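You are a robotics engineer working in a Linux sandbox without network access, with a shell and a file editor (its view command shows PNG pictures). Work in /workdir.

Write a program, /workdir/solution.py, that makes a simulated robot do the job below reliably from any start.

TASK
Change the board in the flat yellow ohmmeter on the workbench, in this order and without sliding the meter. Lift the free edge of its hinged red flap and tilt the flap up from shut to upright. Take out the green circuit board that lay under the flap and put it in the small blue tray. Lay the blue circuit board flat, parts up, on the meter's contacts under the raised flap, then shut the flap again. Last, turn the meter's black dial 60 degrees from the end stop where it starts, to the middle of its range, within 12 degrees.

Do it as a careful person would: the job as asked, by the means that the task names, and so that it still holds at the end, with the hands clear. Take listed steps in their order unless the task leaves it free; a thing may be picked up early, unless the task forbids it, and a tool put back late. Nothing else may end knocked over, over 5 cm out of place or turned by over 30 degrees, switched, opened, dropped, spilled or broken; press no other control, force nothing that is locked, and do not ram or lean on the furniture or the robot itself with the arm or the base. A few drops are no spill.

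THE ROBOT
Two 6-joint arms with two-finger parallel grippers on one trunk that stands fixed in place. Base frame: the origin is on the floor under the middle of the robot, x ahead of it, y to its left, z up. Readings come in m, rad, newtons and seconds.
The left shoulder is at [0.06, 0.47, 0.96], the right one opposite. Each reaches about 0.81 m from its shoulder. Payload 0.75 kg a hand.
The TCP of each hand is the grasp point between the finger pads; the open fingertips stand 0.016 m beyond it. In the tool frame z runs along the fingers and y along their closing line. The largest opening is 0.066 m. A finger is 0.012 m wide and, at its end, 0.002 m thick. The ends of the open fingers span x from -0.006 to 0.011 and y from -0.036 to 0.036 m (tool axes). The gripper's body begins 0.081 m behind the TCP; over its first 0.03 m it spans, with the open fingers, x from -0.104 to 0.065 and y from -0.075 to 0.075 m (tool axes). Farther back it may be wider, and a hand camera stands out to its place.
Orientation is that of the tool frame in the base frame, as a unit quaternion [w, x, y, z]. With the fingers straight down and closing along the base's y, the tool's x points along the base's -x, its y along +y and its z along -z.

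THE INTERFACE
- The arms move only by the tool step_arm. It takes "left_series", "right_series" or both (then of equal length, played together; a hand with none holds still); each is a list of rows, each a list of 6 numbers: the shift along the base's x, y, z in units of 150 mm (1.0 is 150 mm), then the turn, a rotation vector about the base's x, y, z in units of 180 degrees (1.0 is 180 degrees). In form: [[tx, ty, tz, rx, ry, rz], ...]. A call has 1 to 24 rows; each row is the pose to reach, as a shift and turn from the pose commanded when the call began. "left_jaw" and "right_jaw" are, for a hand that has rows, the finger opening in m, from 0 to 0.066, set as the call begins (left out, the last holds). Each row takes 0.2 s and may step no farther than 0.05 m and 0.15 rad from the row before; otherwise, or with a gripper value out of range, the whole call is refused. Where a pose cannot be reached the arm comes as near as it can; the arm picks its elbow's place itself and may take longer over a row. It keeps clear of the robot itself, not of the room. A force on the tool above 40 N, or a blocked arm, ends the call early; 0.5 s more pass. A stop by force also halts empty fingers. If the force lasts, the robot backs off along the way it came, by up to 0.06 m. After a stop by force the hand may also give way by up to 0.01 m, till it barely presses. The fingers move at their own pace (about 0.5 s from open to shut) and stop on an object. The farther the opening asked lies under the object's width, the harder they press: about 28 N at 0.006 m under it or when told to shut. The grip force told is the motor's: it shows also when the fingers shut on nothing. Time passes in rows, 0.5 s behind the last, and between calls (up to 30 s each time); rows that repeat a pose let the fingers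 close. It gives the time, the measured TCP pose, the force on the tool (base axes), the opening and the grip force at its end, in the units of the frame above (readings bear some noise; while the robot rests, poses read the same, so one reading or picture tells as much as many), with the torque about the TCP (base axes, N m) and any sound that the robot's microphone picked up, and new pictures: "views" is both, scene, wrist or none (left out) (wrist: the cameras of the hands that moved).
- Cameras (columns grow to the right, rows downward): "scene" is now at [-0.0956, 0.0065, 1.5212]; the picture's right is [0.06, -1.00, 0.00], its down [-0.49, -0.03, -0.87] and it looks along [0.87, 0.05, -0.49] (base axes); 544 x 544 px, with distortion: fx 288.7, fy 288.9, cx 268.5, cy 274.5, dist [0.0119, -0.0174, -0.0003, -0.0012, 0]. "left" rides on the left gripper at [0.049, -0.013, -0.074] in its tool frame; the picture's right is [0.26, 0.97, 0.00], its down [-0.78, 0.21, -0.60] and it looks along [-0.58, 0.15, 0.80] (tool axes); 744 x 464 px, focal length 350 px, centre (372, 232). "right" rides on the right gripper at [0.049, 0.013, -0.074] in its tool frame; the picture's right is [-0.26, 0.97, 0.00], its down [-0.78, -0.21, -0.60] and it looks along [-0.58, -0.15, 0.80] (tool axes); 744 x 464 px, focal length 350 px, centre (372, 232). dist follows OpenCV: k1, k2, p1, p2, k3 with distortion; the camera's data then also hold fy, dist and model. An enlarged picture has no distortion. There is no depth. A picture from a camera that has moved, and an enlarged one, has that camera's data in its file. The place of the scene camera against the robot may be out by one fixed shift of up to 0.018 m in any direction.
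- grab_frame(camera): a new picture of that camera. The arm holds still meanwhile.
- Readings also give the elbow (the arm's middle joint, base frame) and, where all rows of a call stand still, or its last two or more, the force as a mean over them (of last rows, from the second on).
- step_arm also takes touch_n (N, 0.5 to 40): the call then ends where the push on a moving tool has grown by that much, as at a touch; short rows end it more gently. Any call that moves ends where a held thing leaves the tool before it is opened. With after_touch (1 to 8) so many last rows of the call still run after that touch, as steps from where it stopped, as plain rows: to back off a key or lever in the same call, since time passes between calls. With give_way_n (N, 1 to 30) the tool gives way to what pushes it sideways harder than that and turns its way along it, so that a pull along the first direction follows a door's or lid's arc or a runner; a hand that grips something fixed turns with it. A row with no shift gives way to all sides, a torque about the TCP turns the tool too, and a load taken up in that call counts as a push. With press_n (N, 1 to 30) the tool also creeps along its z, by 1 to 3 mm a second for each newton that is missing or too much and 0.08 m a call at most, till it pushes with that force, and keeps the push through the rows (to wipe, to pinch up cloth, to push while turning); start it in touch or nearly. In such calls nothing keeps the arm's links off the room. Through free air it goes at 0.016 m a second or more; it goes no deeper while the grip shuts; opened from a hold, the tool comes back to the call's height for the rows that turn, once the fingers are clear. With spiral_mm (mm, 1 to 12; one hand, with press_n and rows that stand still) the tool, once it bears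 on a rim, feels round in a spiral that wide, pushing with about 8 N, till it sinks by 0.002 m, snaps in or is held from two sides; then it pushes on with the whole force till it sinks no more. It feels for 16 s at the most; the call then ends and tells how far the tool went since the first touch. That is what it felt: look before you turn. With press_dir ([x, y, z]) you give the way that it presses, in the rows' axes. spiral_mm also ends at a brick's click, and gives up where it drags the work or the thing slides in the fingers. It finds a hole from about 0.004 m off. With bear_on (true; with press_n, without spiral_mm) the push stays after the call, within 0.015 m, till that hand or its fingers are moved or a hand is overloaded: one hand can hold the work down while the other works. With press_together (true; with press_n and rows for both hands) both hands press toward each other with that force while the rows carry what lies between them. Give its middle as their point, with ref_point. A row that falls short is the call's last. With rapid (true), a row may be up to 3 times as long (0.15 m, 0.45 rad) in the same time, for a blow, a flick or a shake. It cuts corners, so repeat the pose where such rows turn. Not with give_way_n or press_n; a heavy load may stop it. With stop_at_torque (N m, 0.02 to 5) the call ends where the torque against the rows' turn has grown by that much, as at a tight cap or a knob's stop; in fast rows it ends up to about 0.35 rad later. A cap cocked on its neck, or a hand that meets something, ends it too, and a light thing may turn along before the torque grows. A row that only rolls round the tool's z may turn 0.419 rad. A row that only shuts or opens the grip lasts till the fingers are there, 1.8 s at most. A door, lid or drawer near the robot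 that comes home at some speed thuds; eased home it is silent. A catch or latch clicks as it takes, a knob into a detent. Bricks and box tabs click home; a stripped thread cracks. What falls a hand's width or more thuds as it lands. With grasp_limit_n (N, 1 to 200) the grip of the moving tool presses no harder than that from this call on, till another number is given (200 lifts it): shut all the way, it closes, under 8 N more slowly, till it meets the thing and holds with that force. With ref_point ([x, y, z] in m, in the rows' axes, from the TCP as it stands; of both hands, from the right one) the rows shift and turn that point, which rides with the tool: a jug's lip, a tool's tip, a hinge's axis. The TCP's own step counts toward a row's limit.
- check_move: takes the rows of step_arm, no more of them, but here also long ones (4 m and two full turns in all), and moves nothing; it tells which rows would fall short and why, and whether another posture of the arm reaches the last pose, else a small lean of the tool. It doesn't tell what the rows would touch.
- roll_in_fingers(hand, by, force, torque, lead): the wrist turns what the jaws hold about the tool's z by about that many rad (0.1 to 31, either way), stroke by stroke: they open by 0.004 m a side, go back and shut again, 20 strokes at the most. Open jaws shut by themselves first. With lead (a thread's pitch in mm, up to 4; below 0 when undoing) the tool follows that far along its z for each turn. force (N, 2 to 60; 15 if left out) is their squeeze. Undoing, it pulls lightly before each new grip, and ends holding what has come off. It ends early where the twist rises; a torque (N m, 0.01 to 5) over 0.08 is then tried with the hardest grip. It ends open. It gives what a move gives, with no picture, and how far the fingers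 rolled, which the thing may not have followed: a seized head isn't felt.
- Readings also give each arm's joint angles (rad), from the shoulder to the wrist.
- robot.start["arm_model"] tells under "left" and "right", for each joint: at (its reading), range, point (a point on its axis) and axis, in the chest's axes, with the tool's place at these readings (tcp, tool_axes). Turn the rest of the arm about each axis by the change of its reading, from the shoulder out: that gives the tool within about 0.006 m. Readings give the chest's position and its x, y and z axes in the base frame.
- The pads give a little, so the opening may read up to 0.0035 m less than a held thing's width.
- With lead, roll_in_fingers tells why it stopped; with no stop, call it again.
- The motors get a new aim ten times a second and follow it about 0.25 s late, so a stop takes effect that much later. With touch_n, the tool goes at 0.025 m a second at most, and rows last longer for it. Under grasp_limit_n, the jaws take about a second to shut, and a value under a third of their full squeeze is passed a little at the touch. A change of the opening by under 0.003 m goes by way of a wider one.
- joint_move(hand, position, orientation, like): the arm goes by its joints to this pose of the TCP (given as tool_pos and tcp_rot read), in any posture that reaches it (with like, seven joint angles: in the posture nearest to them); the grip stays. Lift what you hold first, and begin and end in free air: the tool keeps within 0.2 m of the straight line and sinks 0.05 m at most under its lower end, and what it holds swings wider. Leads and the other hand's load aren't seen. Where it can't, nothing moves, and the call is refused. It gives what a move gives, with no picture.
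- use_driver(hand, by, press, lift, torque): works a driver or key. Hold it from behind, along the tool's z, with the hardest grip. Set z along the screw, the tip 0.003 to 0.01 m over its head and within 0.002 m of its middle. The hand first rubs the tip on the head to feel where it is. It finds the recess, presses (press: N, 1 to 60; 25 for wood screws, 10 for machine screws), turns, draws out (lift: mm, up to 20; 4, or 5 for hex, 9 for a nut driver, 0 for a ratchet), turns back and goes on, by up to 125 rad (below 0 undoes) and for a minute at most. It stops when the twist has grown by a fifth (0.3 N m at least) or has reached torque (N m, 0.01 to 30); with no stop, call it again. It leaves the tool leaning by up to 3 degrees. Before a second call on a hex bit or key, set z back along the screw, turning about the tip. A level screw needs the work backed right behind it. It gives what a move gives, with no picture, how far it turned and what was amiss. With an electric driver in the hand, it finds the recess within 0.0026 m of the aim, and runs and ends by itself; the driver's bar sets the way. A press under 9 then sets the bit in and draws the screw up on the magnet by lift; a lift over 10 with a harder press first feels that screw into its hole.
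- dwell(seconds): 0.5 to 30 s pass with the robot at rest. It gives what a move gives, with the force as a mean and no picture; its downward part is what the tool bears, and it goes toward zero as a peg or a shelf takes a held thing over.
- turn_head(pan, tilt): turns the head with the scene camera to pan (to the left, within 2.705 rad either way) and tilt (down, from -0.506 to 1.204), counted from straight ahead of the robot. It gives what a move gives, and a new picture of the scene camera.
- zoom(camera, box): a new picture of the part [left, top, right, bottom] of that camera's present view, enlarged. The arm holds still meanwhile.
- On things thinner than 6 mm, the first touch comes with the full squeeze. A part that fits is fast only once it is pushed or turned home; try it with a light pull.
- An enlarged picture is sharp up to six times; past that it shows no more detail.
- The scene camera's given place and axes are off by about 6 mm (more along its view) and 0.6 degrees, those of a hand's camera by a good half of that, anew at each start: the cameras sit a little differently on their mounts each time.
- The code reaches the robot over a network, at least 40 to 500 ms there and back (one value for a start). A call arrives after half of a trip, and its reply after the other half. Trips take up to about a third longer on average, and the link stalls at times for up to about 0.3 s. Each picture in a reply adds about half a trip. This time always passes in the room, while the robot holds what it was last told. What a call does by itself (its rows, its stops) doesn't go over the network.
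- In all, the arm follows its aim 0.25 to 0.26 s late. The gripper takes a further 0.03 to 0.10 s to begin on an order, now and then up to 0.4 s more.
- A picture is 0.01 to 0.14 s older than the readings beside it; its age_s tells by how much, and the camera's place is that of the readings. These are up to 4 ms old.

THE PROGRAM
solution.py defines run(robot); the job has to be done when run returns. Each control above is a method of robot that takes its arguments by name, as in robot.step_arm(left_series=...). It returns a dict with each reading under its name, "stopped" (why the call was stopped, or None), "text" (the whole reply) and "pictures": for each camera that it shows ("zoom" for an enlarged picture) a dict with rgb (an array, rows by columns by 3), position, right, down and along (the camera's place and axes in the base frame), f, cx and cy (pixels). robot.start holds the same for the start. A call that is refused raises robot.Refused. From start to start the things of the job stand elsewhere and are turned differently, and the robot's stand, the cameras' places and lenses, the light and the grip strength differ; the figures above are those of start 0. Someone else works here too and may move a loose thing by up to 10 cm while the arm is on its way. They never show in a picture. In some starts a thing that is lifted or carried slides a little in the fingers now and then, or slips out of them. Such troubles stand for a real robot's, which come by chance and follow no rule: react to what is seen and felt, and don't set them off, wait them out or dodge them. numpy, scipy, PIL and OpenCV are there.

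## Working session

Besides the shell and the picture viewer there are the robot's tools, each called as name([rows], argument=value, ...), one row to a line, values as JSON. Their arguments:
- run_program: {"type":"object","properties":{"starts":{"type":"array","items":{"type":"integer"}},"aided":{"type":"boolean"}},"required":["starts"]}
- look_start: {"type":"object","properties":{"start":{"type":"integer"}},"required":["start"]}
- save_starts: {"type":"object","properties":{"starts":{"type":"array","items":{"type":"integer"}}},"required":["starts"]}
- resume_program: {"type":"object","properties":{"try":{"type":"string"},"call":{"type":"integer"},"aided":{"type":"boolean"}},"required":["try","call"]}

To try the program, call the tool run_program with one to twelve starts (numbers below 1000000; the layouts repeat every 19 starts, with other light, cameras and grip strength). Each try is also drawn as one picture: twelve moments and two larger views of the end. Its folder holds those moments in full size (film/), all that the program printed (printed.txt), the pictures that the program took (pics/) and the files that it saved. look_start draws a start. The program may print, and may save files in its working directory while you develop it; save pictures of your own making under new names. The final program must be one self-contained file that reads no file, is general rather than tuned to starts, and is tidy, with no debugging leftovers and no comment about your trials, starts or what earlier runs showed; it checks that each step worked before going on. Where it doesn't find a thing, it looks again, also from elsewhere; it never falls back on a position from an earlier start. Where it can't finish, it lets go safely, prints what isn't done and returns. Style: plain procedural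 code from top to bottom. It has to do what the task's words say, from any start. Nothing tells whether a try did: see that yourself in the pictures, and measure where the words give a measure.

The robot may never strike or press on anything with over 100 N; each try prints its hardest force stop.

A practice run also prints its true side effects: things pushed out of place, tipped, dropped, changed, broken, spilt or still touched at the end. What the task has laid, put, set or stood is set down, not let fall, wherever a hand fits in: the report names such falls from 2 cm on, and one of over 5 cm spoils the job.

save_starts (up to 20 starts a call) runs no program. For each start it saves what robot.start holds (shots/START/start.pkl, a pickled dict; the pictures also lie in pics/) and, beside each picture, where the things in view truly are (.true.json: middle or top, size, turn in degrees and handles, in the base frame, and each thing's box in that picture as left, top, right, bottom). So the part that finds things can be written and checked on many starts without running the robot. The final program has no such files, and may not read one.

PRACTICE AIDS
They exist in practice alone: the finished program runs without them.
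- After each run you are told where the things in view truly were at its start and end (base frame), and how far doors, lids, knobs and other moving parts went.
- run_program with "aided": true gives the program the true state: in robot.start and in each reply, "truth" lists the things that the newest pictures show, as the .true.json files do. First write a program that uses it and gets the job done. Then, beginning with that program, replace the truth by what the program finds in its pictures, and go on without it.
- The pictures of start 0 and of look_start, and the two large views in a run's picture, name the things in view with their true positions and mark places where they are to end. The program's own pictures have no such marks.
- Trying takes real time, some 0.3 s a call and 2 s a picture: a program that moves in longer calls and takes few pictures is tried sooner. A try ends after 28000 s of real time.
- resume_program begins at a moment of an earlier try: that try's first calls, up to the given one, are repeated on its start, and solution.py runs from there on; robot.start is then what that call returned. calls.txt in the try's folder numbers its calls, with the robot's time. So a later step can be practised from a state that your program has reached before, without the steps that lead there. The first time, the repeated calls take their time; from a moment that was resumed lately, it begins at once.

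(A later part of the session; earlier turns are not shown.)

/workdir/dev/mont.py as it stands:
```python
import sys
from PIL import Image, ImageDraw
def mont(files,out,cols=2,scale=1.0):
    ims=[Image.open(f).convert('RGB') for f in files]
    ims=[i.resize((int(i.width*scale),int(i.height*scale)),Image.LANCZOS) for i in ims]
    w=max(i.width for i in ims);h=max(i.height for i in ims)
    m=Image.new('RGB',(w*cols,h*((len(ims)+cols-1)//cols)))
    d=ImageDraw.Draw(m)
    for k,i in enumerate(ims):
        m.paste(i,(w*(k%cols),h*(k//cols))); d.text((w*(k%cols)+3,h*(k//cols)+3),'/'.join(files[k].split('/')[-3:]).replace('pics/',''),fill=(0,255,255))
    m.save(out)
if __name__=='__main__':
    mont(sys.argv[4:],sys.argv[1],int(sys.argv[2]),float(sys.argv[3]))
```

```bash
cd /workdir && cat dev/vis.py && cat dev/model.py && nproc && free -g
```

```text
import numpy as np, cv2
from scipy.spatial import ConvexHull
from scipy.spatial.transform import Rotation as Rot
def pose(R=np.eye(3),p=(0,0,0)):
    T=np.eye(4); T[:3,:3]=R; T[:3,3]=p; return T
def apply(T,P): return np.asarray(P,float)@T[:3,:3].T+T[:3,3]
inv=np.linalg.inv
def rv(v): return Rot.from_rotvec(v).as_matrix()
def box(x0,x1,y0,y1,z0,z1,r=0.0):
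    C=np.array([[x,y,z] for x in (x0+r,x1-r) for y in (y0+r,y1-r) for z in (z0+r,z1-r)])
    if r==0: return C
    S=np.array([[a,b,c] for a in(-1,1) for b in (-1,1) for c in (-1,1)])
    D=np.array([[1,0,0],[0,1,0],[0,0,1],[1,1,0],[1,0,1],[0,1,1],[1,1,1]],float); D/=np.linalg.norm(D,axis=1)[:,None]
    return (C[:,None]+r*S[:,None]*D[None]).reshape(-1,3)
def lathe(x,y,prof,n=20):
    a=np.arange(n)*2*np.pi/n
    return np.vstack([np.c_[x+r*np.cos(a),y+r*np.sin(a),np.full(n,z)] for r,z in prof])
def part(P,kind,name=''): return dict(points=P,planes=np.unique(ConvexHull(P).equations.round(7),axis=0),kind=kind,name=name)
def cam_pose(pic): 
    R=np.c_[pic['right'],pic['down'],pic['along']]; U,_,V=np.linalg.svd(R); return pose(U@V,pic['position'])
def project(pic,P):
    z=np.maximum(P[...,2],1e-3); x=P[...,0]/z; y=P[...,1]/z
    if pic.get('dist') is not None:
        k1,k2,p1,p2,k3=pic['dist']; r=np.minimum(x*x+y*y,2.5); s=1+r*(k1+r*(k2+r*k3))
        x,y=x*s+2*p1*x*y+p2*(r+2*x*x),y*s+p1*(r+2*y*y)+2*p2*x*y
    return np.stack([pic['cx']-.5+pic['f']*x,pic['cy']-.5+pic.get('fy',pic['f'])*y],-1)
def sig(x): return 1/(1+np.exp(-np.clip(x,-30,30)))
def colour_maps(rgb):
    f=cv2.GaussianBlur(rgb.astype(np.float32),(0,0),0.7)
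    r,g,b=np.log(f+8).transpose(2,0,1); lum=f.max(2); top=np.percentile(lum,85)
    return dict(red=sig((r-g-1.1)/0.1)*sig((lum/top-0.2)/0.04),green=sig((g-r+0.15)/0.08)*sig((g-b-0.25)/0.1),blue=sig((b-r+0.55)/0.15)*sig((b-g+0.25)/0.08),
       black=sig((0.36-lum/top)/0.07),yellow=sig((g-b-1.2)/0.1)*sig((0.8-r+g)/0.1))
def crosses(planes,eye,P,far=False):
    d=P-eye; a=planes[:,:3]@eye+planes[:,3]; b=d@planes[:,:3].T
    t=-a/np.where(np.abs(b)<1e-12,1e-12,b)
    t0=np.where(b<0,t,0).max(1); t1=np.where(b>=0,t,np.inf).min(1)
    return np.where(t0<t1,t0,np.inf)
def outline(parts,T,pic,step=5.0):
    eye=inv(T)[:3,3]; out=[]
    for k,pt in enumerate(parts):
        if pt['kind'] is None: continue
        C=apply(T,pt['points'])
        if C[:,2].min()<0.008: continue
        uv=project(pic,C); idx=cv2.convexHull(uv.astype(np.float32),returnPoints=False)[:,0]; nx=np.roll(idx,-1)
        e=uv[nx]-uv[idx]; L=np.linalg.norm(e,axis=1)+1e-9; cum=np.r_[0,np.cumsum(L)]
        s=np.arange(step/2,min(cum[-1],6000),step); j=np.searchsorted(cum,s)-1; t=(s-cum[j])/L[j]
        za,zb=C[idx[j],2],C[nx[j],2]; t=t*za/(t*za+(1-t)*zb)
        P=pt['points'][idx[j]]*(1-t[:,None])+pt['points'][nx[j]]*t[:,None]
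        N=np.c_[e[j,1],-e[j,0]]/L[j,None]
        Cc=apply(T,P); off=np.c_[N,np.zeros(len(N))]*(Cc[:,2:]/pic['f'])@T[:3,:3]
        ok=np.ones(len(P),bool)
        for m,o in enumerate(parts):
            if m==k or not len(P): continue
            ok&=(crosses(o['planes'],eye,P-2*off)>1-0.0008/Cc[:,2])&(crosses(o['planes'],eye,P+2*off)>1-0.004/Cc[:,2] if o['kind']!='yellow' else True)
            if o['kind']==pt['kind']: ok&=~np.isfinite(crosses(o['planes'],eye,P+2*off))
        out.append((P[ok],N[ok],np.full(ok.sum(),k),idx[j][ok],nx[j][ok],t[ok]))
    return [np.concatenate(x) for x in zip(*out)]
def look_up(im,uv): 
    s=uv.shape[:-1]; uv=uv.reshape(s[0],-1,2).astype(np.float32)
    o=cv2.remap(im,uv[...,0],uv[...,1],cv2.INTER_LINEAR,borderMode=cv2.BORDER_REPLICATE); return o.reshape(s+im.shape[2:])
def draw(pic,parts,T,scale=1,step=3):
    im=cv2.resize(pic['rgb'],None,fx=scale,fy=scale,interpolation=cv2.INTER_CUBIC)[...,::-1].copy()
    P=outline(parts,T,pic,step)[0]
    for u in (project(pic,apply(T,P))+.5)*scale-.5:
        if abs(u).max()<5000: cv2.circle(im,(int(round(u[0])),int(round(u[1]))),0 if scale<2 else 1,(255,255,0),-1)
    return im
# ---------------- finger mask (rough)
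def finger_mask(pic,hand):
    m=np.zeros(pic['rgb'].shape[:2],np.uint8)
    a=np.array([[266,188],[292,222],[250,464],[0,464],[0,325],[80,305]]); b=np.array([[475,135],[744,165],[744,464],[640,464],[477,178]])
    for P in (a,b):
        if hand=='left': P=np.c_[743-P[:,0],P[:,1]]
        cv2.fillPoly(m,[P.astype(np.int32)],1)
    return m
def valid(pic,uv,mask):
    h,w=pic['rgb'].shape[:2]; ok=(uv[...,0]>3)&(uv[...,0]<w-4)&(uv[...,1]>3)&(uv[...,1]<h-4)
    if mask is not None: ok&=mask[np.clip(uv[...,1],0,h-1).astype(int),np.clip(uv[...,0],0,w-1).astype(int)]==0
    return ok
def nudge(T,d,c): 
    R=rv(d[:3]); return pose(R,c-R@c+d[3:])@T
def coarse(parts,T,pic,maps,mask,reach=90):
    P,N,K=outline(parts,T,pic,7)[:3]; kinds=np.array([parts[k]['kind'] for k in K]); c=apply(T,P).mean(0)
    g=np.arange(-reach,reach+1,3.); D=np.stack(np.meshgrid(g,g),-1).reshape(-1,2); best=(-1e9,T)
    bl={k:cv2.GaussianBlur(maps[k],(0,0),2) for k in set(kinds)}; ok=np.ones(pic['rgb'].shape[:2],np.float32) if mask is None else 1-cv2.dilate(mask,np.ones((7,7))).astype(np.float32)
    ok[:2]=ok[-2:]=0; ok[:,:2]=ok[:,-2:]=0
    for s in (-0.1,0,0.1):
      for a in (-0.06,0,0.06):
        T1=nudge(T,np.r_[a*c/np.linalg.norm(c),s*c],c); uv=project(pic,apply(T1,P)); sc=0
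        for k in bl:
            u=uv[kinds==k][:,None]+D; n=N[kinds==k][:,None]*3
            sc=sc+(np.maximum(look_up(bl[k],u-n)-look_up(bl[k],u+n),0)*look_up(ok,u)).sum(0)*{'black':0.5,'yellow':0.3}.get(k,1)
        i=sc.argmax()
        if sc[i]>best[0]:
            c2=c+np.r_[D[i]*c[2]/pic['f'],0]; w=np.cross(c,c2)/np.linalg.norm(c)/np.linalg.norm(c2)
            best=(sc[i],nudge(T1,np.r_[0,0,0,D[i]*c[2]*(1+s)/pic['f'],0],c))
    return best[1]
def match(parts,T,pic,maps,mask,reach,step=5):
    o=outline(parts,T,pic,step); P,N,K=o[:3]; uv=project(pic,apply(T,P)); ok=valid(pic,uv,mask)
    o=[x[ok] for x in o]; P,N,K=o[:3]; uv=uv[ok]
    s=np.arange(-reach-2,reach+2.1,0.5); line=uv[:,None]+N[:,None]*s[:,None]; kinds=np.array([parts[k]['kind'] for k in K])
    m=np.zeros(line.shape[:2],np.float32)
    for k in set(kinds): m[kinds==k]=look_up(maps[k],line[kinds==k])
    col=look_up(cv2.GaussianBlur(pic['rgb'].astype(np.float32),(0,0),0.6),line)
    drop=m[:,:-8]-m[:,8:]; grad=np.linalg.norm(col[:,3:-5]-col[:,5:-3],axis=2); s=s[4:-4]
    sc=np.maximum(drop,0)*np.sqrt(grad)*np.exp(-0.5*(s/reach)**2)*valid(pic,line[:,4:-4],mask)
    i=sc.argmax(1); n=np.arange(len(i)); good=(drop[n,i]>0.3)&(i>0)&(i<len(s)-1)
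    w=np.where(np.abs(s-s[i][:,None])<=1.6,grad,0); w=np.maximum(w-0.5*w.max(1,keepdims=True),0)+1e-9
    d=(w*s).sum(1)/w.sum(1)
    return o,uv+N*d[:,None],good,d
def refine(parts,T,pic,maps,mask,T0=None,sd=(0.1,0.1,0.1,0.03,0.03,0.03),reaches=(14,10,7,5,4,3,3)):
    for reach in reaches:
        o,hit,good,d=match(parts,T,pic,maps,mask,reach); P,N,hit=o[0][good],o[1][good],hit[good]
        if len(P)<10: return T,0,None
        for it in range(4):
            C=apply(T,P); c=C.mean(0); uv=project(pic,C); e=((hit-uv)*N).sum(1)
            G=np.stack([((project(pic,C+1e-5*a)-uv)*N).sum(1)/1e-5 for a in np.eye(3)],1)
            J=np.c_[np.cross(C-c,G),G]; w=1/(1+(e/(0.25*reach))**2)**2/(0.3*reach)**2
            H=J.T@(J*w[:,None]); T=nudge(T,np.linalg.solve(H+np.diag(1/np.array(sd)**2),J.T@(w*e)),c)
    return T,(np.abs(e)<1.2).sum()/len(good),H
from vis import *
G0=dict(br=0.007,bz0=0.002,px0=-0.029,px1=0.028,py=0.028,ox0=0.040,ox1=0.060,oy=0.014,oz=0.064,fx0=-0.054,fx1=0.056,fy=0.014,fz0=0.066,fz1=0.074,
 tx0=-0.060,tx1=-0.046,ty=0.0102,tz0=0.068,tz1=0.088,dx0=0.023,dx1=0.055,dy0=0.007,dy1=0.083,dz=0.0326,kr=0.0138,kz0=0.048,kz1=0.060,kr0=0.011,kr1=0.011,sr=0.007,
 gx=0.0,gy=-0.05,bt=0.0016,cx=0.026,cy=0.016,cr=0.0037,cz=0.013,hx0=-0.032,hx1=-0.018,hy0=-0.019,hy1=-0.008,hz=0.006,fr=0.002,tr=0.002,orr=0.002)
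def board_parts(g,kind,T=np.eye(4)):
    return [part(apply(T,box(-0.035,0.035,-0.025,0.025,0,g['bt'])),kind,'pcb'),part(apply(T,lathe(g['cx'],g['cy'],[(g['cr'],g['bt']),(g['cr'],g['cz']-0.001),(g['cr']-0.001,g['cz'])])),'dark','cap'),
            part(apply(T,box(g['hx0'],g['hx1'],g['hy0'],g['hy1'],g['bt'],g['hz'])),'dark','chip')]
def meter_parts(g,board='green'):
    y=-0.05
    P=[part(box(-0.07,0.07,-0.095,0.095,g['bz0'],0.032,g['br']),'yellow','body'),part(box(g['px0'],g['px1'],y-g['py'],y+g['py'],0.032,0.034),'black','pad'),
       part(box(g['ox0'],g['ox1'],y-g['oy'],y+g['oy'],0.030,g['oz'],g['orr']),'black','post'),part(box(g['fx0'],g['fx1'],y-g['fy'],y+g['fy'],g['fz0'],g['fz1'],g['fr']),'red','flap'),
       part(box(g['tx0'],g['tx1'],y-g['ty'],y+g['ty'],g['tz0'],g['tz1'],g['tr']),'red','tab'),part(box(g['dx0'],g['dx1'],g['dy0'],g['dy1'],0.032,g['dz']),'black','disp'),
       part(lathe(-0.022,0.045,[(g['kr0'],g['kz0']),(g['kr'],g['kz0']+0.003),(g['kr'],g['kz1']-0.003),(g['kr1'],g['kz1'])]),'black','knob'),part(lathe(-0.022,0.045,[(g['sr'],0.032),(g['sr'],g['kz0'])]),'black','stem')]
    if board: P+=board_parts(g,board,pose(rv([0,0,-np.pi/2]),(g['gx'],g['gy'],0.034)))
    return P
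F0=dict(xa=-0.002,xb=0.009,xc=-0.02,xd=0.027,t0=0.0015,t1=0.016,s=0.0)
def finger_parts(f,op):
    o=[]
    for sg in(-1,1):
        P=[[x,sg*(op/2+y),z] for z,xs,ys in((0.016,(f['xa'],f['xb']),(0,f['t0'])),(-0.03,(f['xc'],f['xd']),(f['s'],f['t1']))) for x in xs for y in ys]
        o.append(part(np.array(P),'finger'))
    return o
2
               total        used        free      shared  buff/cache   available
Mem:               3           0           3           0           0           3
Swap:              0           0           0
```

```bash
cd /workdir && cat dev/t2.py dev/t4.py dev/t6.py; python3 -c "
import pickle
g=pickle.load(open('dev/fit1.pkl','rb'))
print(type(g)); 
print(g[0] if isinstance(g,tuple) else g)" | head -50; cat shots/0/pics/*scene*.true.json | head -120; ls shots/0 shots/0/pics
```

```text
import sys,pickle,time; sys.path.insert(0,'dev')
from model import *
np.set_printoptions(precision=1,suppress=True)
PICS=pickle.load(open('runs/006_start0/pics.pkl','rb'))
M=pose(p=(0.608,-0.038,0.8)); parts=meter_parts(G0); out={}; ims=[]
for i in [1,4,5,6,7,8,9,10,11,12,13,14,15,19,20,21,22,23]:
    tag,h,k,pic,r=PICS[i]; T0=inv(cam_pose(pic))@M; t=time.time()
    maps=colour_maps(pic['rgb']); maps['dark']=maps['green']*-1+1; mask=finger_mask(pic,h) if h else None
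    T=coarse(parts,T0,pic,maps,mask); T,fr,H=refine(parts,T,pic,maps,mask); out[i]=T
    C=M@inv(T); D=C@inv(cam_pose(pic))
    print(i,h,'%.2f'%fr,'dpos',(C[:3,3]-pic['position'])*1000,'drot',np.degrees(Rot.from_matrix(D[:3,:3]).as_rotvec()),'%.2fs'%(time.time()-t))
    if h: ims.append(draw(pic,parts,T,step=2)[:330])
pickle.dump(out,open('/tmp/poses.pkl','wb'))
ims=[cv2.resize(i,None,fx=0.7,fy=0.7,interpolation=cv2.INTER_AREA) for i in ims+[ims[0]*0]]
cv2.imwrite('/tmp/a.png',np.vstack([np.hstack(ims[j:j+3]) for j in range(0,18,3)]))
import sys,pickle,time; sys.path.insert(0,'dev')
from model import *
from base1 import fk,qread,q2R,SG
from scipy.optimize import least_squares
np.set_printoptions(precision=1,suppress=True,linewidth=150)
PICS=pickle.load(open('runs/006_start0/pics.pkl','rb')); g,Ts=pickle.load(open('dev/fit1.pkl','rb'))
M=pose(p=(0.608,-0.038,0.8))
for h in('right','left'):
    ids=[i for i in Ts if PICS[i][1]==h]
    D=[]
    for i in ids:
        tag,_,k,pic,r=PICS[i]; Tr=pose(q2R(r[h+'_tcp_rot']),r[h+'_tool_pos']); X=inv(Tr)@cam_pose(pic); q=qread(r,h)
        Tt=M@inv(Ts[i])@inv(X); D.append((q,Tr,Tt))
        print(i,q.round(2).tolist(),'dTCP',(Tt[:3,3]-Tr[:3,3])*1000,'rot',np.degrees(Rot.from_matrix(Tt[:3,:3]@Tr[:3,:3].T).as_rotvec()),'tool',np.degrees(Rot.from_matrix(Tr[:3,:3].T@Tt[:3,:3]).as_rotvec()))
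    print(X.round(4).tolist())
    def res(x,mode,show=False):
        o=[]
        for q,Tr,Tt in D:
            p,R=fk(h,q); p2,R2=fk(h,q+x[:6]); P=pose(R2,p2)@inv(pose(R,p))@Tr@pose(rv(x[6:9]),x[9:12]); P=pose(rv(x[12:15]),x[15:18])@P
            e=np.r_[(Tt[:3,3]-P[:3,3])*1000,np.degrees(Rot.from_matrix(Tt[:3,:3]@P[:3,:3].T).as_rotvec())]
            if show: print('  ',e)
            o.append(e*[1,1,1,4,4,4])
        return np.r_[np.concatenate(o),x/mode]
    for mode in ([0.05]*6+[0.006]*3+[0.003]*3+[1e-5]*6,[0.05]*6+[0.05]*3+[0.01]*3+[0.05]*3+[0.02]*3):
        s=least_squares(res,np.zeros(18),args=(np.array(mode),)); print(h,s.x*1000,s.cost); res(s.x,np.array(mode),True)
import sys,pickle,time; sys.path.insert(0,'dev')
import model
from model import *
from base1 import q2R
np.set_printoptions(precision=1,suppress=True,linewidth=150)
D=[]
def add(pic,r,h):
    X=inv(pose(q2R(r[h+'_tcp_rot']),r[h+'_tool_pos']))@cam_pose(pic); 
    l=np.log(cv2.GaussianBlur(pic['rgb'][...,0].astype(np.float32),(0,0),0.8)+10)
    D.append([pic,h,inv(X),inv(X),{'finger':-l*0.8},r[h+'_opening']])
PICS=pickle.load(open('runs/006_start0/pics.pkl','rb'))
for h in('right','left'):
    A=[p for p in PICS if p[1]==h]; pic=dict(A[0][3]); pic['rgb']=np.percentile([p[3]['rgb'] for p in A],70,axis=0).astype(np.uint8); add(pic,A[0][4],h)
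for i in range(1,19):
    s=pickle.load(open(f'shots/{i}/start.pkl','rb'))
    for h in('right','left'): add(s['pictures'][h],s,h)
g=dict(F0); keys=list(g)
mask=np.ones((464,744),np.uint8); mask[100:340,130:614]=0
def pts(g,op): 
    old=model.part; model.part=lambda P,k,n='':P; o=finger_parts(g,op); model.part=old; return o
for reach in (30,25,20,15,12,10,8,7,6,5,4,4,3,3,3):
    n=len(keys); H=np.zeros((n+6*len(D),)*2); b=np.zeros(len(H)); E=[]
    for j,(pic,h,T0,T,maps,op) in enumerate(D):
        op=0.066
        parts=finger_parts(g,op); base=pts(g,op); dP=[[(a-b)/1e-5 for a,b in zip(pts({**g,k:g[k]+1e-5},op),base)] for k in keys]
        o,hit,good,d=match(parts,T,pic,maps,mask,reach,3)
        P,N,K,A,B,t=[x[good] for x in o]; e=d[good]; C=apply(T,P); uv=project(pic,C)
        Gd=np.stack([((project(pic,C+1e-5*a)-uv)*N).sum(1)/1e-5 for a in np.eye(3)],1); Go=Gd@T[:3,:3]
        J=np.zeros((len(P),len(H))); J[:,n+6*j:n+6*j+6]=np.c_[np.cross(C,Gd),Gd]
        for m in range(n):
            for kk in set(K):
                s=K==kk; Dd=dP[m][kk]; J[s,m]=((Dd[A[s]]*(1-t[s,None])+Dd[B[s]]*t[s,None])*Go[s]).sum(1)
        w=1/(1+(e/(0.35*reach))**2)**2/(0.3*reach)**2; H+=J.T@(J*w[:,None]); b+=J.T@(w*e); E.append(e)
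        dd=T@inv(T0); x0=np.r_[Rot.from_matrix(dd[:3,:3]).as_rotvec(),dd[:3,3]]; W=1/np.array([0.006]*3+[0.003]*3)**2
        H[n+6*j:n+6*j+6,n+6*j:n+6*j+6]+=np.diag(W); b[n+6*j:n+6*j+6]-=W*x0
    H[:n,:n]+=np.eye(n)/0.002**2; x=np.linalg.solve(H,b)
    for m,k in enumerate(keys): g[k]+=x[m]
    for j in range(len(D)): D[j][3]=nudge(D[j][3],x[n+6*j:n+6*j+6],np.zeros(3))
print([len(e) for e in E],np.median(abs(np.concatenate(E))))
print(' '.join('%s=%.2f'%(k,g[k]*1000) for m,k in enumerate(keys)))
X=[]
for pic,h,T0,T,maps,op in D:
    dd=inv(T)@T0; X.append(np.r_[np.degrees(Rot.from_matrix(dd[:3,:3]).as_rotvec()),(inv(T)[:3,3]-inv(T0)[:3,3])*1000]); 
X=np.array(X); print(X[:12]); np.set_printoptions(precision=2); print(X[::2].mean(0),X[::2].std(0)); print(X[1::2].mean(0),X[1::2].std(0))
print(np.mean([inv(d[2]) for d in D[::2]],0).round(4).tolist(),np.mean([inv(d[2]) for d in D[1::2]],0).round(4).tolist())
cv2.imwrite('/tmp/a.png',np.vstack([np.hstack([draw(D[j][0],finger_parts(g,0.066),D[j][3],1,2)[100:464] for j in (k,k+1)]) for k in (0,6)]))
<class 'tuple'>
{'br': np.float64(0.008184712683562936), 'bz0': np.float64(0.004442547925105977), 'px0': np.float64(-0.03007419025870875), 'px1': np.float64(0.029894045865407354), 'py': np.float64(0.02994910566576914), 'ox0': np.float64(0.03923504471675451), 'ox1': np.float64(0.05748935835483141), 'oy': np.float64(0.01352373867800857), 'oz': np.float64(0.06500759655162629), 'fx0': np.float64(-0.04438017871799607), 'fx1': np.float64(0.04995344673316594), 'fy': np.float64(0.014060372795130708), 'fz0': np.float64(0.06716374843123026), 'fz1': np.float64(0.07294497098954048), 'tx0': np.float64(-0.05484536372478868), 'tx1': np.float64(-0.044926726050509916), 'ty': np.float64(0.009928288877380296), 'tz0': np.float64(0.06740453889757256),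 'tz1': np.float64(0.08787201299279479), 'dx0': np.float64(0.025954504293005748), 'dx1': np.float64(0.05759821652253177), 'dy0': np.float64(0.007099098916477484), 'dy1': np.float64(0.08305170058947005), 'dz': np.float64(0.031942026408153315), 'kr': np.float64(0.014056219099606687), 'kz0': np.float64(0.04471331557620191), 'kz1': np.float64(0.0515768356960322), 'kr0': np.float64(0.01320752285002446), 'kr1': np.float64(0.012705177858266057), 'sr': np.float64(0.006342878782142993), 'gx': np.float64(0.0015482297758543373), 'gy': np.float64(-0.050074216801636415), 'bt': np.float64(0.0014386130968725252), 'cx': np.float64(0.024978009311525863), 'cy': np.float64(0.012661949191897311), 'cr': np.float64(0.0035988272112192966), 'cz': np.float64(0.012972307565738988), 'hx0': np.float64(-0.03173245957385108), 'hx1': np.float64(-0.018494916272311528), 'hy0': np.float64(-0.020786581665625435), 'hy1': np.float64(-0.009886236073673524), 'hz': np.float64(0.006330482531195081), 'fr': np.float64(0.0022441253672332625), 'tr': np.float64(0.001964812937122308), 'orr': np.float64(0.002534491451910591)}
{"time_s": 0.0, "things": [{"name": "ohmmeter clamp", "centre": [0.6, -0.088, 0.871], "handles": [[0.558, -0.088, 0.88]], "moves": "turns", "axis": [0.0, 1.0, 0.0], "pivot": [0.656, -0.088, 0.87], "now": -0.0, "shut_open": [0.0, 100.0], "box": [302, 336, 312, 360]}, {"name": "circuit board", "centre": [0.608, -0.088, 0.84], "size": [0.07, 0.05, 0.013], "yaw": 90.0, "tilt": 0, "foot_top_z": [0.834, 0.847], "box": [295, 348, 318, 360]}, {"name": "parts tray", "centre": [0.661, 0.14, 0.812], "size": [0.11, 0.1, 0.025], "yaw": -165.0, "tilt": 0, "foot_top_z": [0.8, 0.825], "box": [225, 339, 255, 356]}, {"name": "circuit board", "centre": [0.69, -0.218, 0.806], "size": [0.07, 0.05, 0.013], "yaw": 134.0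, "tilt": 0, "foot_top_z": [0.8, 0.813], "box": [329, 338, 348, 354]}, {"name": "ohmmeter range dial", "centre": [0.586, 0.007, 0.846], "handles": [[0.586, 0.007, 0.849]], "moves": "turns", "axis": [0.0, 0.0, -1.0], "pivot": [0.586, 0.007, 0.832], "now": -0.0, "shut_open": [0.0, 120.0]}, {"name": "battery", "centre": [0.59, -0.258, 0.807], "size": [0.05, 0.014, 0.014], "yaw": 180.0, "tilt": 0, "foot_top_z": [0.8, 0.814]}, {"name": "ohmmeter", "centre": [0.608, -0.038, 0.833], "size": [0.19, 0.14, 0.066], "yaw": -90.0, "tilt": 0, "foot_top_z": [0.8, 0.866], "box": [261, 338, 322, 378]}]}shots/0:
pics
start.pkl

shots/0/pics:
000_left.json
000_left.png
000_left.true.json
000_right.json
000_right.png
000_right.true.json
000_scene.json
000_scene.png
000_scene.true.json
```

View /workdir/start0/pics/000_scene.png

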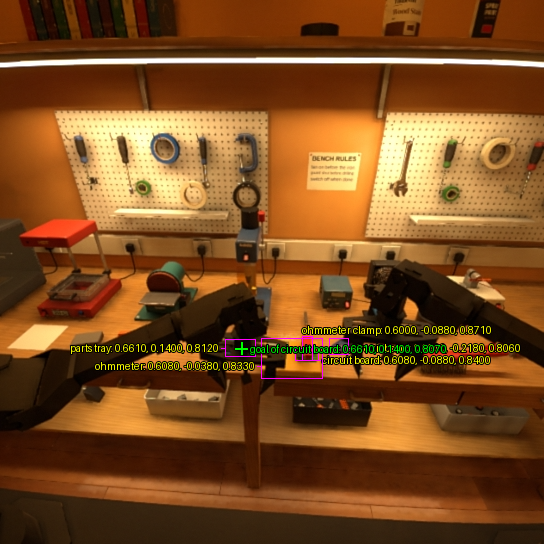

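```bash
cd /workdir && ls runs/006_start0 runs/006_start0/pics; cat solution.py
```

```text
runs/006_start0:
calls.txt
film
film.png
log.pkl
pics
pics.pkl
printed.txt
solution.py

runs/006_start0/pics:
000_left.json
000_left.png
000_right.json
000_right.png
000_scene.json
000_scene.png
004_scene.json
004_scene.png
005_zoom.json
005_zoom.png
006_zoom.json
006_zoom.png
007_zoom.json
007_zoom.png
009_right.json
009_right.png
012_right.json
012_right.png
015_right.json
015_right.png
019_right.json
019_right.png
023_right.json
023_right.png
027_right.json
027_right.png
031_right.json
031_right.png
034_right.json
034_right.png
038_right.json
038_right.png
042_right.json
042_right.png
046_right.json
046_right.png
049_right.json
049_right.png
053_right.json
053_right.png
057_right.json
057_right.png
061_right.json
061_right.png
065_right.json
065_right.png
070_left.json
070_left.png
073_left.json
073_left.png
076_left.json
076_left.png
080_left.json
080_left.png
084_left.json
084_left.png
088_left.json
088_left.png
import numpy as np, pickle, cv2
from scipy.spatial.transform import Rotation as Rot
def q2R(q): return Rot.from_quat([q[1],q[2],q[3],q[0]]).as_matrix()
def rv(v): return Rot.from_rotvec(v).as_matrix()
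def Rz(a): return rv([0,0,np.radians(a)])
def Ry(a): return rv([0,np.radians(a),0])
def Rx(a): return rv([np.radians(a),0,0])
DOWN=np.diag([-1.,1,-1])
def tool(az,tilt,roll=0): return Rz(az)@Ry(180-tilt)@Rz(roll)
SH={'left':np.array([0.06,0.47,0.96]),'right':np.array([0.06,-0.47,0.96])}
SG={'left':np.array([-1,1,1,-1,1,-1.]),'right':np.ones(6)}
LO=np.array([-3.054,-1.815,0.22,-3.054,-1.8326,-3.054]); HI=np.array([3.054,1.2217,3.106,3.054,2.199,3.054])
def rz(a): c,s=np.cos(a),np.sin(a); return np.array([[c,-s,0],[s,c,0],[0,0,1]])
def ry(a): c,s=np.cos(a),np.sin(a); return np.array([[c,0,s],[0,1,0],[-s,0,c]])
def qread(r,h): return np.delete(np.array(r[h+'_joint angles']),2)*SG[h]
def fk(h,q,jac=False):
    R1=rz(q[0]); R2=R1@ry(q[1]); e=SH[h]+R2@[0.05955,0,0.3]; R3=R2@ry(q[2]); w=e+R3@[0,0,0.3]
    R4=R3@rz(q[3]); R5=R4@ry(q[4]); R=R5@rz(q[5]); p=w+0.1997*R[:,2]
    if not jac: return p,R
    ax=[R1[:,2],R1[:,1],R1[:,1],R3[:,2],R4[:,1],R[:,2]]; pt=[SH[h],SH[h],e,w,w,w]
    return p,R,np.array([np.r_[np.cross(a,p-o),a] for a,o in zip(ax,pt)]).T
def ik(h,p,R,near):
    w=p-0.1997*R[:,2]-SH[h]; L1=np.hypot(0.05955,0.3); off=np.arctan2(0.05955,0.3); d=np.linalg.norm(w)
    c=(d*d-L1*L1-0.09)/(2*L1*0.3)
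    if abs(c)>1: return None
    b=np.arccos(c); q1=np.arctan2(w[1],w[0])
    q2=np.arctan2(np.hypot(w[0],w[1]),w[2])-np.arctan2(0.3*np.sin(b),L1+0.3*np.cos(b))-off; q3=b+off
    W=(rz(q1)@ry(q2+q3)).T@R
    q5=np.arccos(np.clip(W[2,2],-1,1)); q4=np.arctan2(W[1,2],W[0,2]); q6=np.arctan2(W[2,1],-W[2,0])
    wr=lambda a:(a+np.pi)%(2*np.pi)-np.pi
    s=[np.array([q1,q2,q3,q4,q5,q6]),np.array([q1,q2,q3,wr(q4+np.pi),-q5,wr(q6+np.pi)])]
    return min(s,key=lambda x:np.abs(x-near).sum())
S={}
LOG=[]
def init(robot):
    S['robot']=robot; S['last']=robot.start
    for h in('left','right'):
        S[h]=(np.array(robot.start[h+'_tool_pos']),q2R(robot.start[h+'_tcp_rot']))
    LOG.append((None,None,slim(robot.start)))
def slim(r): return {k:v for k,v in r.items() if k!='pictures'}
def move(h,p,R,jaw=None,views='none',step=0.04,hold=1,quiet=False,**kw):
    p=np.array(p,float)
    while True:
        p0,R0=S[h]
        d=p-p0; w=Rot.from_matrix(R@R0.T).as_rotvec()
        n=max(1,int(np.ceil(max(np.linalg.norm(d)/step,np.linalg.norm(w)/0.14))))
        m=min(n,24-hold)
        rows=[list(d*(i+1)/n/0.15)+list(w*(i+1)/n/np.pi) for i in range(m)]
        rows+= [rows[-1]]*hold
        a={h+'_series':rows}
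        if jaw is not None: a[h+'_jaw']=jaw
        if views!='none' and m==n: a['views']=views
        r=S['robot'].step_arm(**a,**kw)
        S[h]=(p0+d*m/n, rv(w*m/n)@R0); S['last']=r
        LOG.append((h,S[h],slim(r)))
        for l in r['text'].split('\n'):
            if 'reach' in l or 'sound' in l: print(l)
        if r['stopped']: print('STOPPED',r['stopped']); print(r['text']); return r
        if m==n: break
    e=np.array(r[h+'_tool_pos'])-p; er=np.degrees(Rot.from_matrix(q2R(r[h+'_tcp_rot'])@R.T).as_rotvec())
    if not quiet: print(h,'cmd',p.round(4),'err mm',(e*1000).round(1),'deg',er.round(1),'F',r[h+'_contact_force'],'open',r[h+'_opening'],'q',r[h+'_joint angles'])
    return r
def save(): pickle.dump(LOG,open('log.pkl','wb'))
def zoom_at(P,half,cam='scene',pic=None):
    d=np.array(P)-pic['position']; z=d@pic['along']; x=pic['cx']+pic['f']*(d@pic['right'])/z; y=pic['cy']+pic['f']*(d@pic['down'])/z
    return S['robot'].zoom(camera=cam,box=[x-half,y-half,x+half,y+half])
def jmove(h,p,R,like=None):
    q=Rot.from_matrix(R).as_quat(); a={}
    if like is not None: a['like']=[float(x) for x in np.insert(like*SG[h],2,0)]
    r=S['robot'].joint_move(hand=h,position=[float(x) for x in p],orientation=[float(x) for x in (q[3],q[0],q[1],q[2])],**a)
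    S[h]=(np.array(p),R); S['last']=r; LOG.append((h,S[h],slim(r)))
    return r
PICS=[]
def keep(r,h,tag):
    for k,p in r['pictures'].items(): PICS.append((tag,h,k,p,slim(S['last'])))
def run(robot):
    init(robot)
    move('left',[0.25,0.45,1.1],DOWN); move('right',[0.25,-0.45,1.1],DOWN)
    r=robot.turn_head(pan=-0.05,tilt=0.78); keep(r,None,'scene'); pic=r['pictures']['scene']
    for P in ([0.608,-0.038,0.83],[0.661,0.14,0.81],[0.69,-0.218,0.8]):
        keep(zoom_at(P,45,pic=pic),None,'zoom')
    V={'right':[((0.46,-0.14,0.97),25,10,0),((0.50,-0.16,0.94),35,25,0),((0.54,-0.17,0.92),35,40,0),((0.57,-0.17,0.92),40,45,0),((0.58,-0.2,0.90),70,48,0),
       ((0.50,-0.16,0.91),50,75,80),((0.50,-0.16,0.91),50,75,-80),((0.50,-0.16,0.95),50,70,0),((0.50,-0.05,0.93),30,40,0),((0.50,-0.03,0.93),10,45,0),((0.52,-0.05,0.93),60,45,0),
       ((0.45,-0.08,0.92),0,30,0),((0.62,-0.26,0.87),20,40,0),((0.65,-0.25,0.85),20,45,0),((0.58,-0.27,0.88),20,15,0),((0.56,-0.17,0.97),35,40,120)],
       'left':[((0.46,0.10,0.97),-25,10,0),((0.52,0.08,0.93),-40,35,0),((0.53,0.07,0.92),-70,45,0),((0.50,0.02,0.92),-15,45,0),((0.56,0.19,0.92),-25,20,0),((0.60,0.17,0.89),-30,40,0)]}
    for h in V:
        q=qread(S['last'],h)
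        for P,az,t,ro in V[h]:
            R=tool(az,t,ro); q=ik(h,np.array(P),R,np.array([0,0,0,0,1,0.]))
            if q is None: print('no',P); continue
            try:
                p0,R0=S[h]
                if p0[2]<0.97: move(h,p0+[-0.04,0,0.06],R0,quiet=True)
                jmove(h,np.array(P)+[-0.03,0,0.06],R,q)
            except robot.Refused as e: print('refused',e); continue
            r=move(h,P,R,views='wrist'); keep(r,h,'view')
        p0,R0=S[h]; move(h,p0+[-0.04,0,0.06],R0,quiet=True)
        jmove(h,np.array([0.25,SH[h][1],1.1]),DOWN,np.array([0,-0.5,1.9,0,1.7,0]))
    pickle.dump(PICS,open('pics.pkl','wb'))
    save()
```

```bash
cd /workdir && python3 dev/mont.py /tmp/m.png 3 0.75 runs/006_start0/pics/005_zoom.png runs/006_start0/pics/006_zoom.png runs/006_start0/pics/007_zoom.png && python3 dev/mont.py /tmp/m2.png 2 0.9 runs/006_start0/pics/019_right.png runs/006_start0/pics/027_right.png runs/006_start0/pics/057_right.png runs/006_start0/pics/088_left.png
```

```text
(no output)
```

View /tmp/m.png

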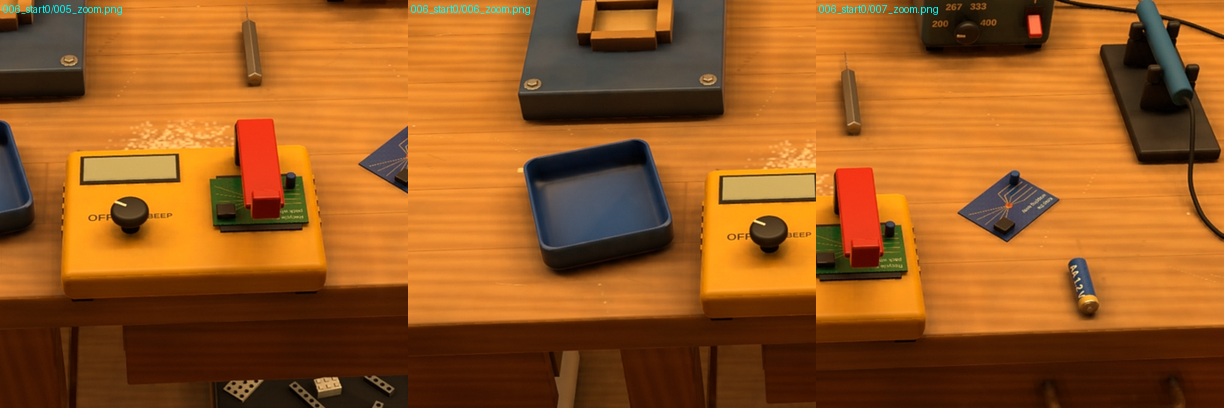

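View /tmp/m2.png

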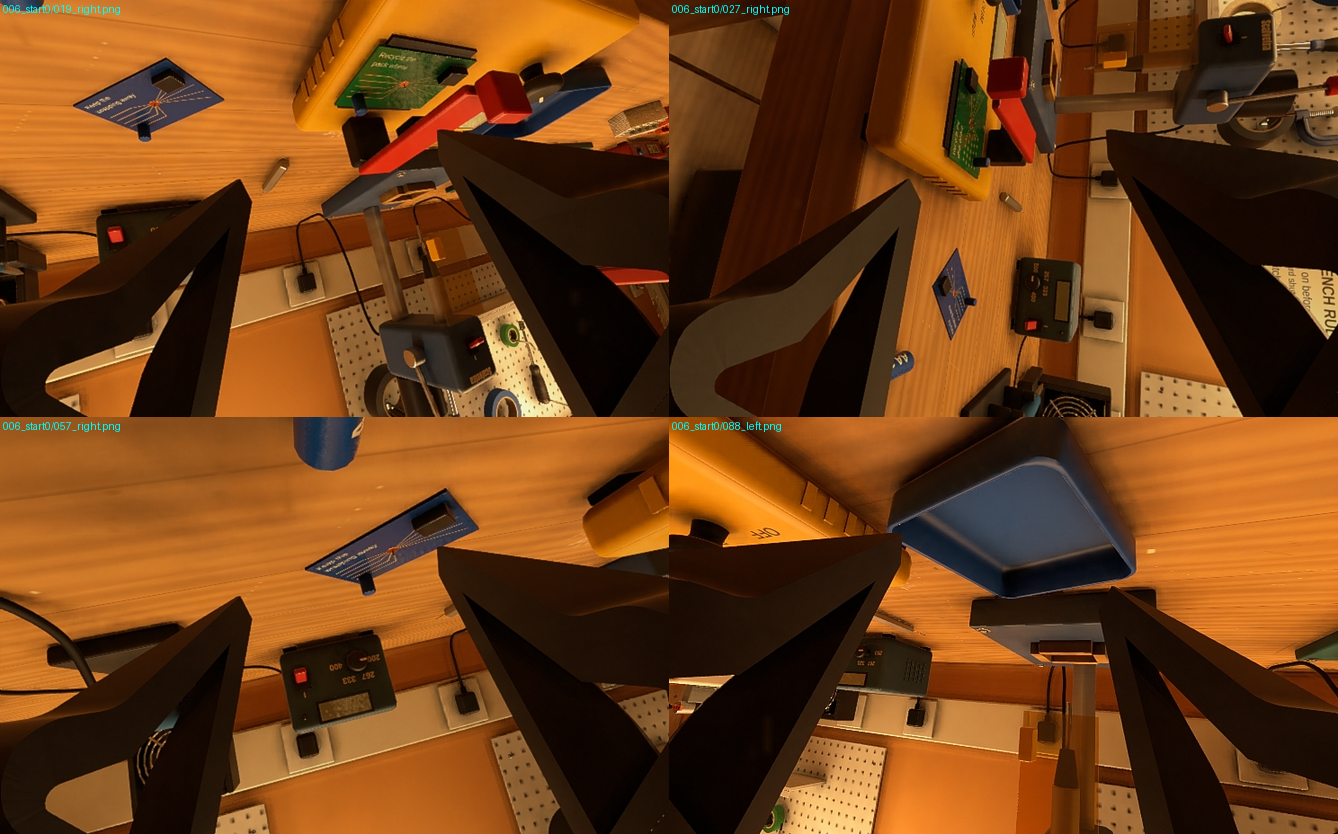

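```bash
cd /workdir && cat > dev/layouts.py <<'EOF'
import json,pickle,numpy as np,glob
def truth(i):
    T={}
    for f in sorted(glob.glob(f'shots/{i}/pics/*.true.json')):
        for t in json.load(open(f))['things']:
            n=t['name']
            if n=='circuit board': n='green' if t['centre'][2]>0.83 else 'blue'
            T[n]=t
    return T
if __name__=='__main__':
  for i in range(19):
    T=truth(i); s=pickle.load(open(f'shots/{i}/start.pkl','rb'))
    f=lambda n:'%s(%.3f %.3f %4d)'%(n[:5],*T[n]['centre'][:2],T[n]['yaw']) if n in T else n[:5]+' none'
    print(i,f('ohmmeter'),f('parts tray'),f('blue'),f('battery'),np.round(s['left_tool_pos'],2),np.round(s['right_tool_pos'],2),s.get('head pan, tilt'))
  print(s.keys())
EOF
python3 dev/layouts.py; python3 - <<'EOF'
import cv2,numpy as np
ims=[cv2.imread(f'/workdir/shots/{i}/pics/000_scene.png')[250:430,130:430] for i in range(19)]
ims.append(ims[0]*0)
cv2.imwrite('/tmp/m.png',np.vstack([np.hstack(ims[j:j+4]) for j in range(0,20,4)]))
EOF
```

```text
0 ohmme(0.608 -0.038  -90) parts(0.661 0.140 -165) blue(0.690 -0.218  134) batte(0.590 -0.258  180) [0.28 0.07 1.07] [ 0.3  -0.18  1.11] [0.058, 0.51]
1 ohmme(0.372 0.559  -45) parts(0.183 0.733   48) blue(0.579 0.518  -72) batte(0.515 0.390 -135) [0.29 0.38 1.16] [ 0.4  -0.47  1.04] [0.949, 0.873]
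2 ohmme(0.608 -0.013  -90) parts(0.664 0.188 -152) blue(0.696 -0.166  -24) batte none [0.28 0.09 1.07] [ 0.25 -0.66  1.12] [0.194, 0.691]
3 ohmme(0.608 -0.085  -90) parts(0.624 0.131  136) blue(0.725 -0.237  168) batte(0.590 -0.305 -180) [0.28 0.08 1.07] [ 0.34 -0.25  1.11] [0.084, 0.637]
4 ohmme(0.608 0.010  -90) parts(0.686 0.218  162) blue(0.700 -0.150   83) batte(0.590 -0.210 -180) [0.27 0.1  1.07] [ 0.26 -0.12  1.07] [-0.096, 0.562]
5 ohmme(0.608 -0.024  -90) parts(0.646 0.190  -76) blue(0.698 -0.229   12) batte(0.590 -0.244 -180) [0.28 0.09 1.07] [ 0.31 -0.18  1.07] [-0.061, 0.686]
6 ohmme(0.608 -0.061  -90) parts(0.659 0.231   52) blue(0.686 -0.233 -115) batte(0.590 -0.281 -180) [0.28 0.07 1.09] [ 0.3  -0.18  1.11] [-0.052, 0.822]
7 ohmme none parts(0.588 0.208   90) blue(0.579 -0.165    3) batte(0.590 -0.215  180) [0.28 0.09 1.11] [ 0.26 -0.12  1.09] [-0.059, 0.785]
8 ohmme none parts(0.614 0.212   24) blue(0.592 -0.279  173) batte none [0.29 0.04 1.07] [ 0.28 -0.76  1.06] [0.052, 0.574]
9 ohmme(0.608 -0.092  -90) parts(0.600 0.095 -171) blue(0.610 -0.243  118) batte(0.590 -0.312  180) [0.28 0.07 1.07] [ 0.33 -0.26  1.08] [0.117, 0.667]
10 ohmme(0.608 -0.055  -90) parts(0.641 0.141  -93) blue(0.664 -0.273  104) batte(0.590 -0.275 -180) [0.28 0.06 1.07] [ 0.35 -0.23  1.08] [-0.258, 0.571]
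11 ohmme none parts(0.604 0.200   59) blue(0.675 -0.249  108) batte none [0.27 0.09 1.09] [ 0.3  -0.75  1.06] [-0.031, 0.648]
12 ohmme(0.635 -0.110  -90) parts(0.612 0.220 -177) blue(0.696 -0.276  103) batte(0.617 -0.330 -180) [0.28 0.07 1.07] [ 0.3  -0.18  1.07] [-0.072, 0.572]
13 ohmme none parts(0.615 0.114  173) blue(0.635 -0.271    1) batte none [0.28 0.06 1.07] [ 0.3  -0.19  1.11] [-0.265, 0.656]
14 ohmme(0.608 -0.079  -90) parts(0.596 0.098   93) blue(0.652 -0.236    0) batte(0.590 -0.299  180) [0.28 0.08 1.07] [ 0.34 -0.24  1.1 ] [-0.082, 0.632]
15 ohmme(0.608 -0.135  -90) parts(0.677 0.149 -174) blue(0.725 -0.268  -86) batte(0.590 -0.354 -180) [0.29 0.05 1.07] [ 0.33 -0.26  1.12] [-0.049, 0.866]
16 ohmme(0.608 -0.093  -90) parts(0.615 0.086   20) blue(0.680 -0.289  170) batte(0.590 -0.313  180) [0.29 0.05 1.07] [ 0.31 -0.18  1.11] [-0.171, 0.773]
17 ohmme(0.608 -0.062  -90) parts(0.659 0.113  -90) blue(0.691 -0.209   13) batte(0.590 -0.281  180) [0.28 0.09 1.07] [ 0.31 -0.17  1.08] [-0.161, 0.824]
18 ohmme(0.668 -0.110  -90) parts(0.685 0.185   25) blue(0.642 -0.261  103) batte none [0.29 0.04 1.09] [ 0.31 -0.17  1.07] [-0.143, 0.546]
dict_keys(['stopped', 'text', 'clock', 'left_tool_pos', 'left_tcp_rot', 'left_contact_force', 'left_moment', 'left_opening', 'left_grasp_force', 'left_joint angles', 'left_elbow', 'right_tool_pos', 'right_tcp_rot', 'right_contact_force', 'right_moment', 'right_opening', 'right_grasp_force', 'right_joint angles', 'right_elbow', 'chest position', 'chest axes', 'head pan, tilt', 'pictures', 'arm_model'])
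```

View /tmp/m.png

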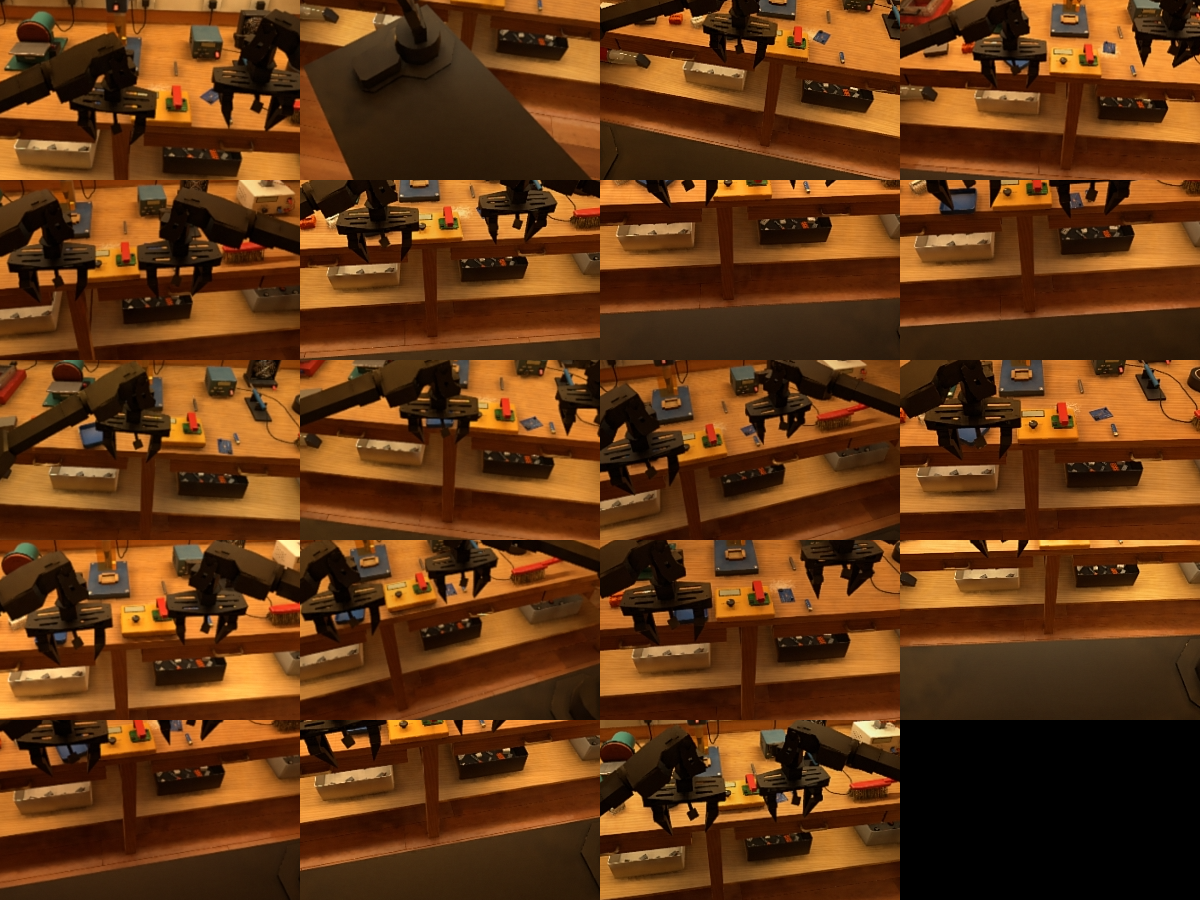

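```bash
cd /workdir && python3 dev/mont.py /tmp/m.png 2 1.0 shots/1/pics/000_scene.png shots/1/pics/000_left.png; cat > /tmp/x.py <<'EOF'
import sys; sys.path.insert(0,'dev')
from layouts import *
for i in (7,8,11,13):
    T=truth(i); print(i,{k:v['centre'] for k,v in T.items()})
s=pickle.load(open('shots/1/start.pkl','rb')); print(s['text'][:1500]); print({k:(v if k!='rgb' else v.shape) for k,v in s['pictures']['scene'].items()})
EOF
python3 /tmp/x.py
```

```text
7 {'ohmmeter clamp': [0.6, -0.045, 0.871], 'green': [0.608, -0.045, 0.84], 'parts tray': [0.588, 0.208, 0.812], 'blue': [0.579, -0.165, 0.806], 'ohmmeter range dial': [0.586, 0.05, 0.846], 'battery': [0.59, -0.215, 0.807]}
8 {'ohmmeter clamp': [0.637, -0.16, 0.871], 'green': [0.645, -0.16, 0.84], 'parts tray': [0.614, 0.212, 0.812], 'blue': [0.592, -0.279, 0.806], 'ohmmeter range dial': [0.623, -0.065, 0.846], 'hand brush': [0.615, -0.68, 0.839]}
11 {'ohmmeter clamp': [0.6, -0.105, 0.871], 'green': [0.608, -0.105, 0.84], 'parts tray': [0.604, 0.2, 0.812], 'blue': [0.675, -0.249, 0.806], 'ohmmeter range dial': [0.586, -0.01, 0.846], 'hand brush': [0.615, -0.68, 0.839]}
13 {'ohmmeter clamp': [0.631, -0.16, 0.871], 'green': [0.639, -0.16, 0.84], 'parts tray': [0.615, 0.114, 0.812], 'blue': [0.635, -0.271, 0.806], 'ohmmeter range dial': [0.617, -0.065, 0.846]}
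clock: 0.0
left_tool_pos: [0.294, 0.3832, 1.1613]
left_tcp_rot: [-0.003, 0.001, 1.0, 0.001]
left_contact_force: [-0.4, -0.3, 0.8]
left_moment: [-0.02, 0.04, 0.02]
left_opening: 0.0658
left_grasp_force: 0.0
left_joint angles: [0.356, -0.304, 0.0, 1.545, 0.0, 1.908, 0.353]
left_elbow: [0.0266, 0.4829, 1.2652]
right_tool_pos: [0.3957, -0.4695, 1.0369]
right_tcp_rot: [-0.004, 0.002, 1.0, 0.001]
right_contact_force: [-0.6, -0.9, -0.3]
right_moment: [0.03, -0.05, 0.01]
right_opening: 0.0661
right_grasp_force: 0.1
right_joint angles: [0.002, -0.068, 0.0, 1.728, 0.002, 1.491, 0.003]
right_elbow: [0.0983, -0.4696, 1.2627]
chest position: [0.0, 0.0001, 0.96]
chest axes: [[1.0, 0.0, 0.0], [0.0, 1.0, 0.0], [0.0, 0.0, 1.0]]
head pan, tilt: [0.949, 0.873]
{'position': array([-0.1531,  0.0751,  1.4839]), 'right': array([ 0.8127, -0.5827,  0.    ]), 'down': array([-0.4462, -0.6223, -0.6432]), 'along': array([ 0.3748,  0.5227, -0.7657]), 'f': 265.2, 'cx': 268.5, 'cy': 274.5, 'fy': 265.4, 'dist': array([ 0.0119, -0.0174, -0.0003, -0.0012,  0.    ]), 'model': 'radial', 'age_s': 0.023, 'rgb': (544, 544, 3)}
```

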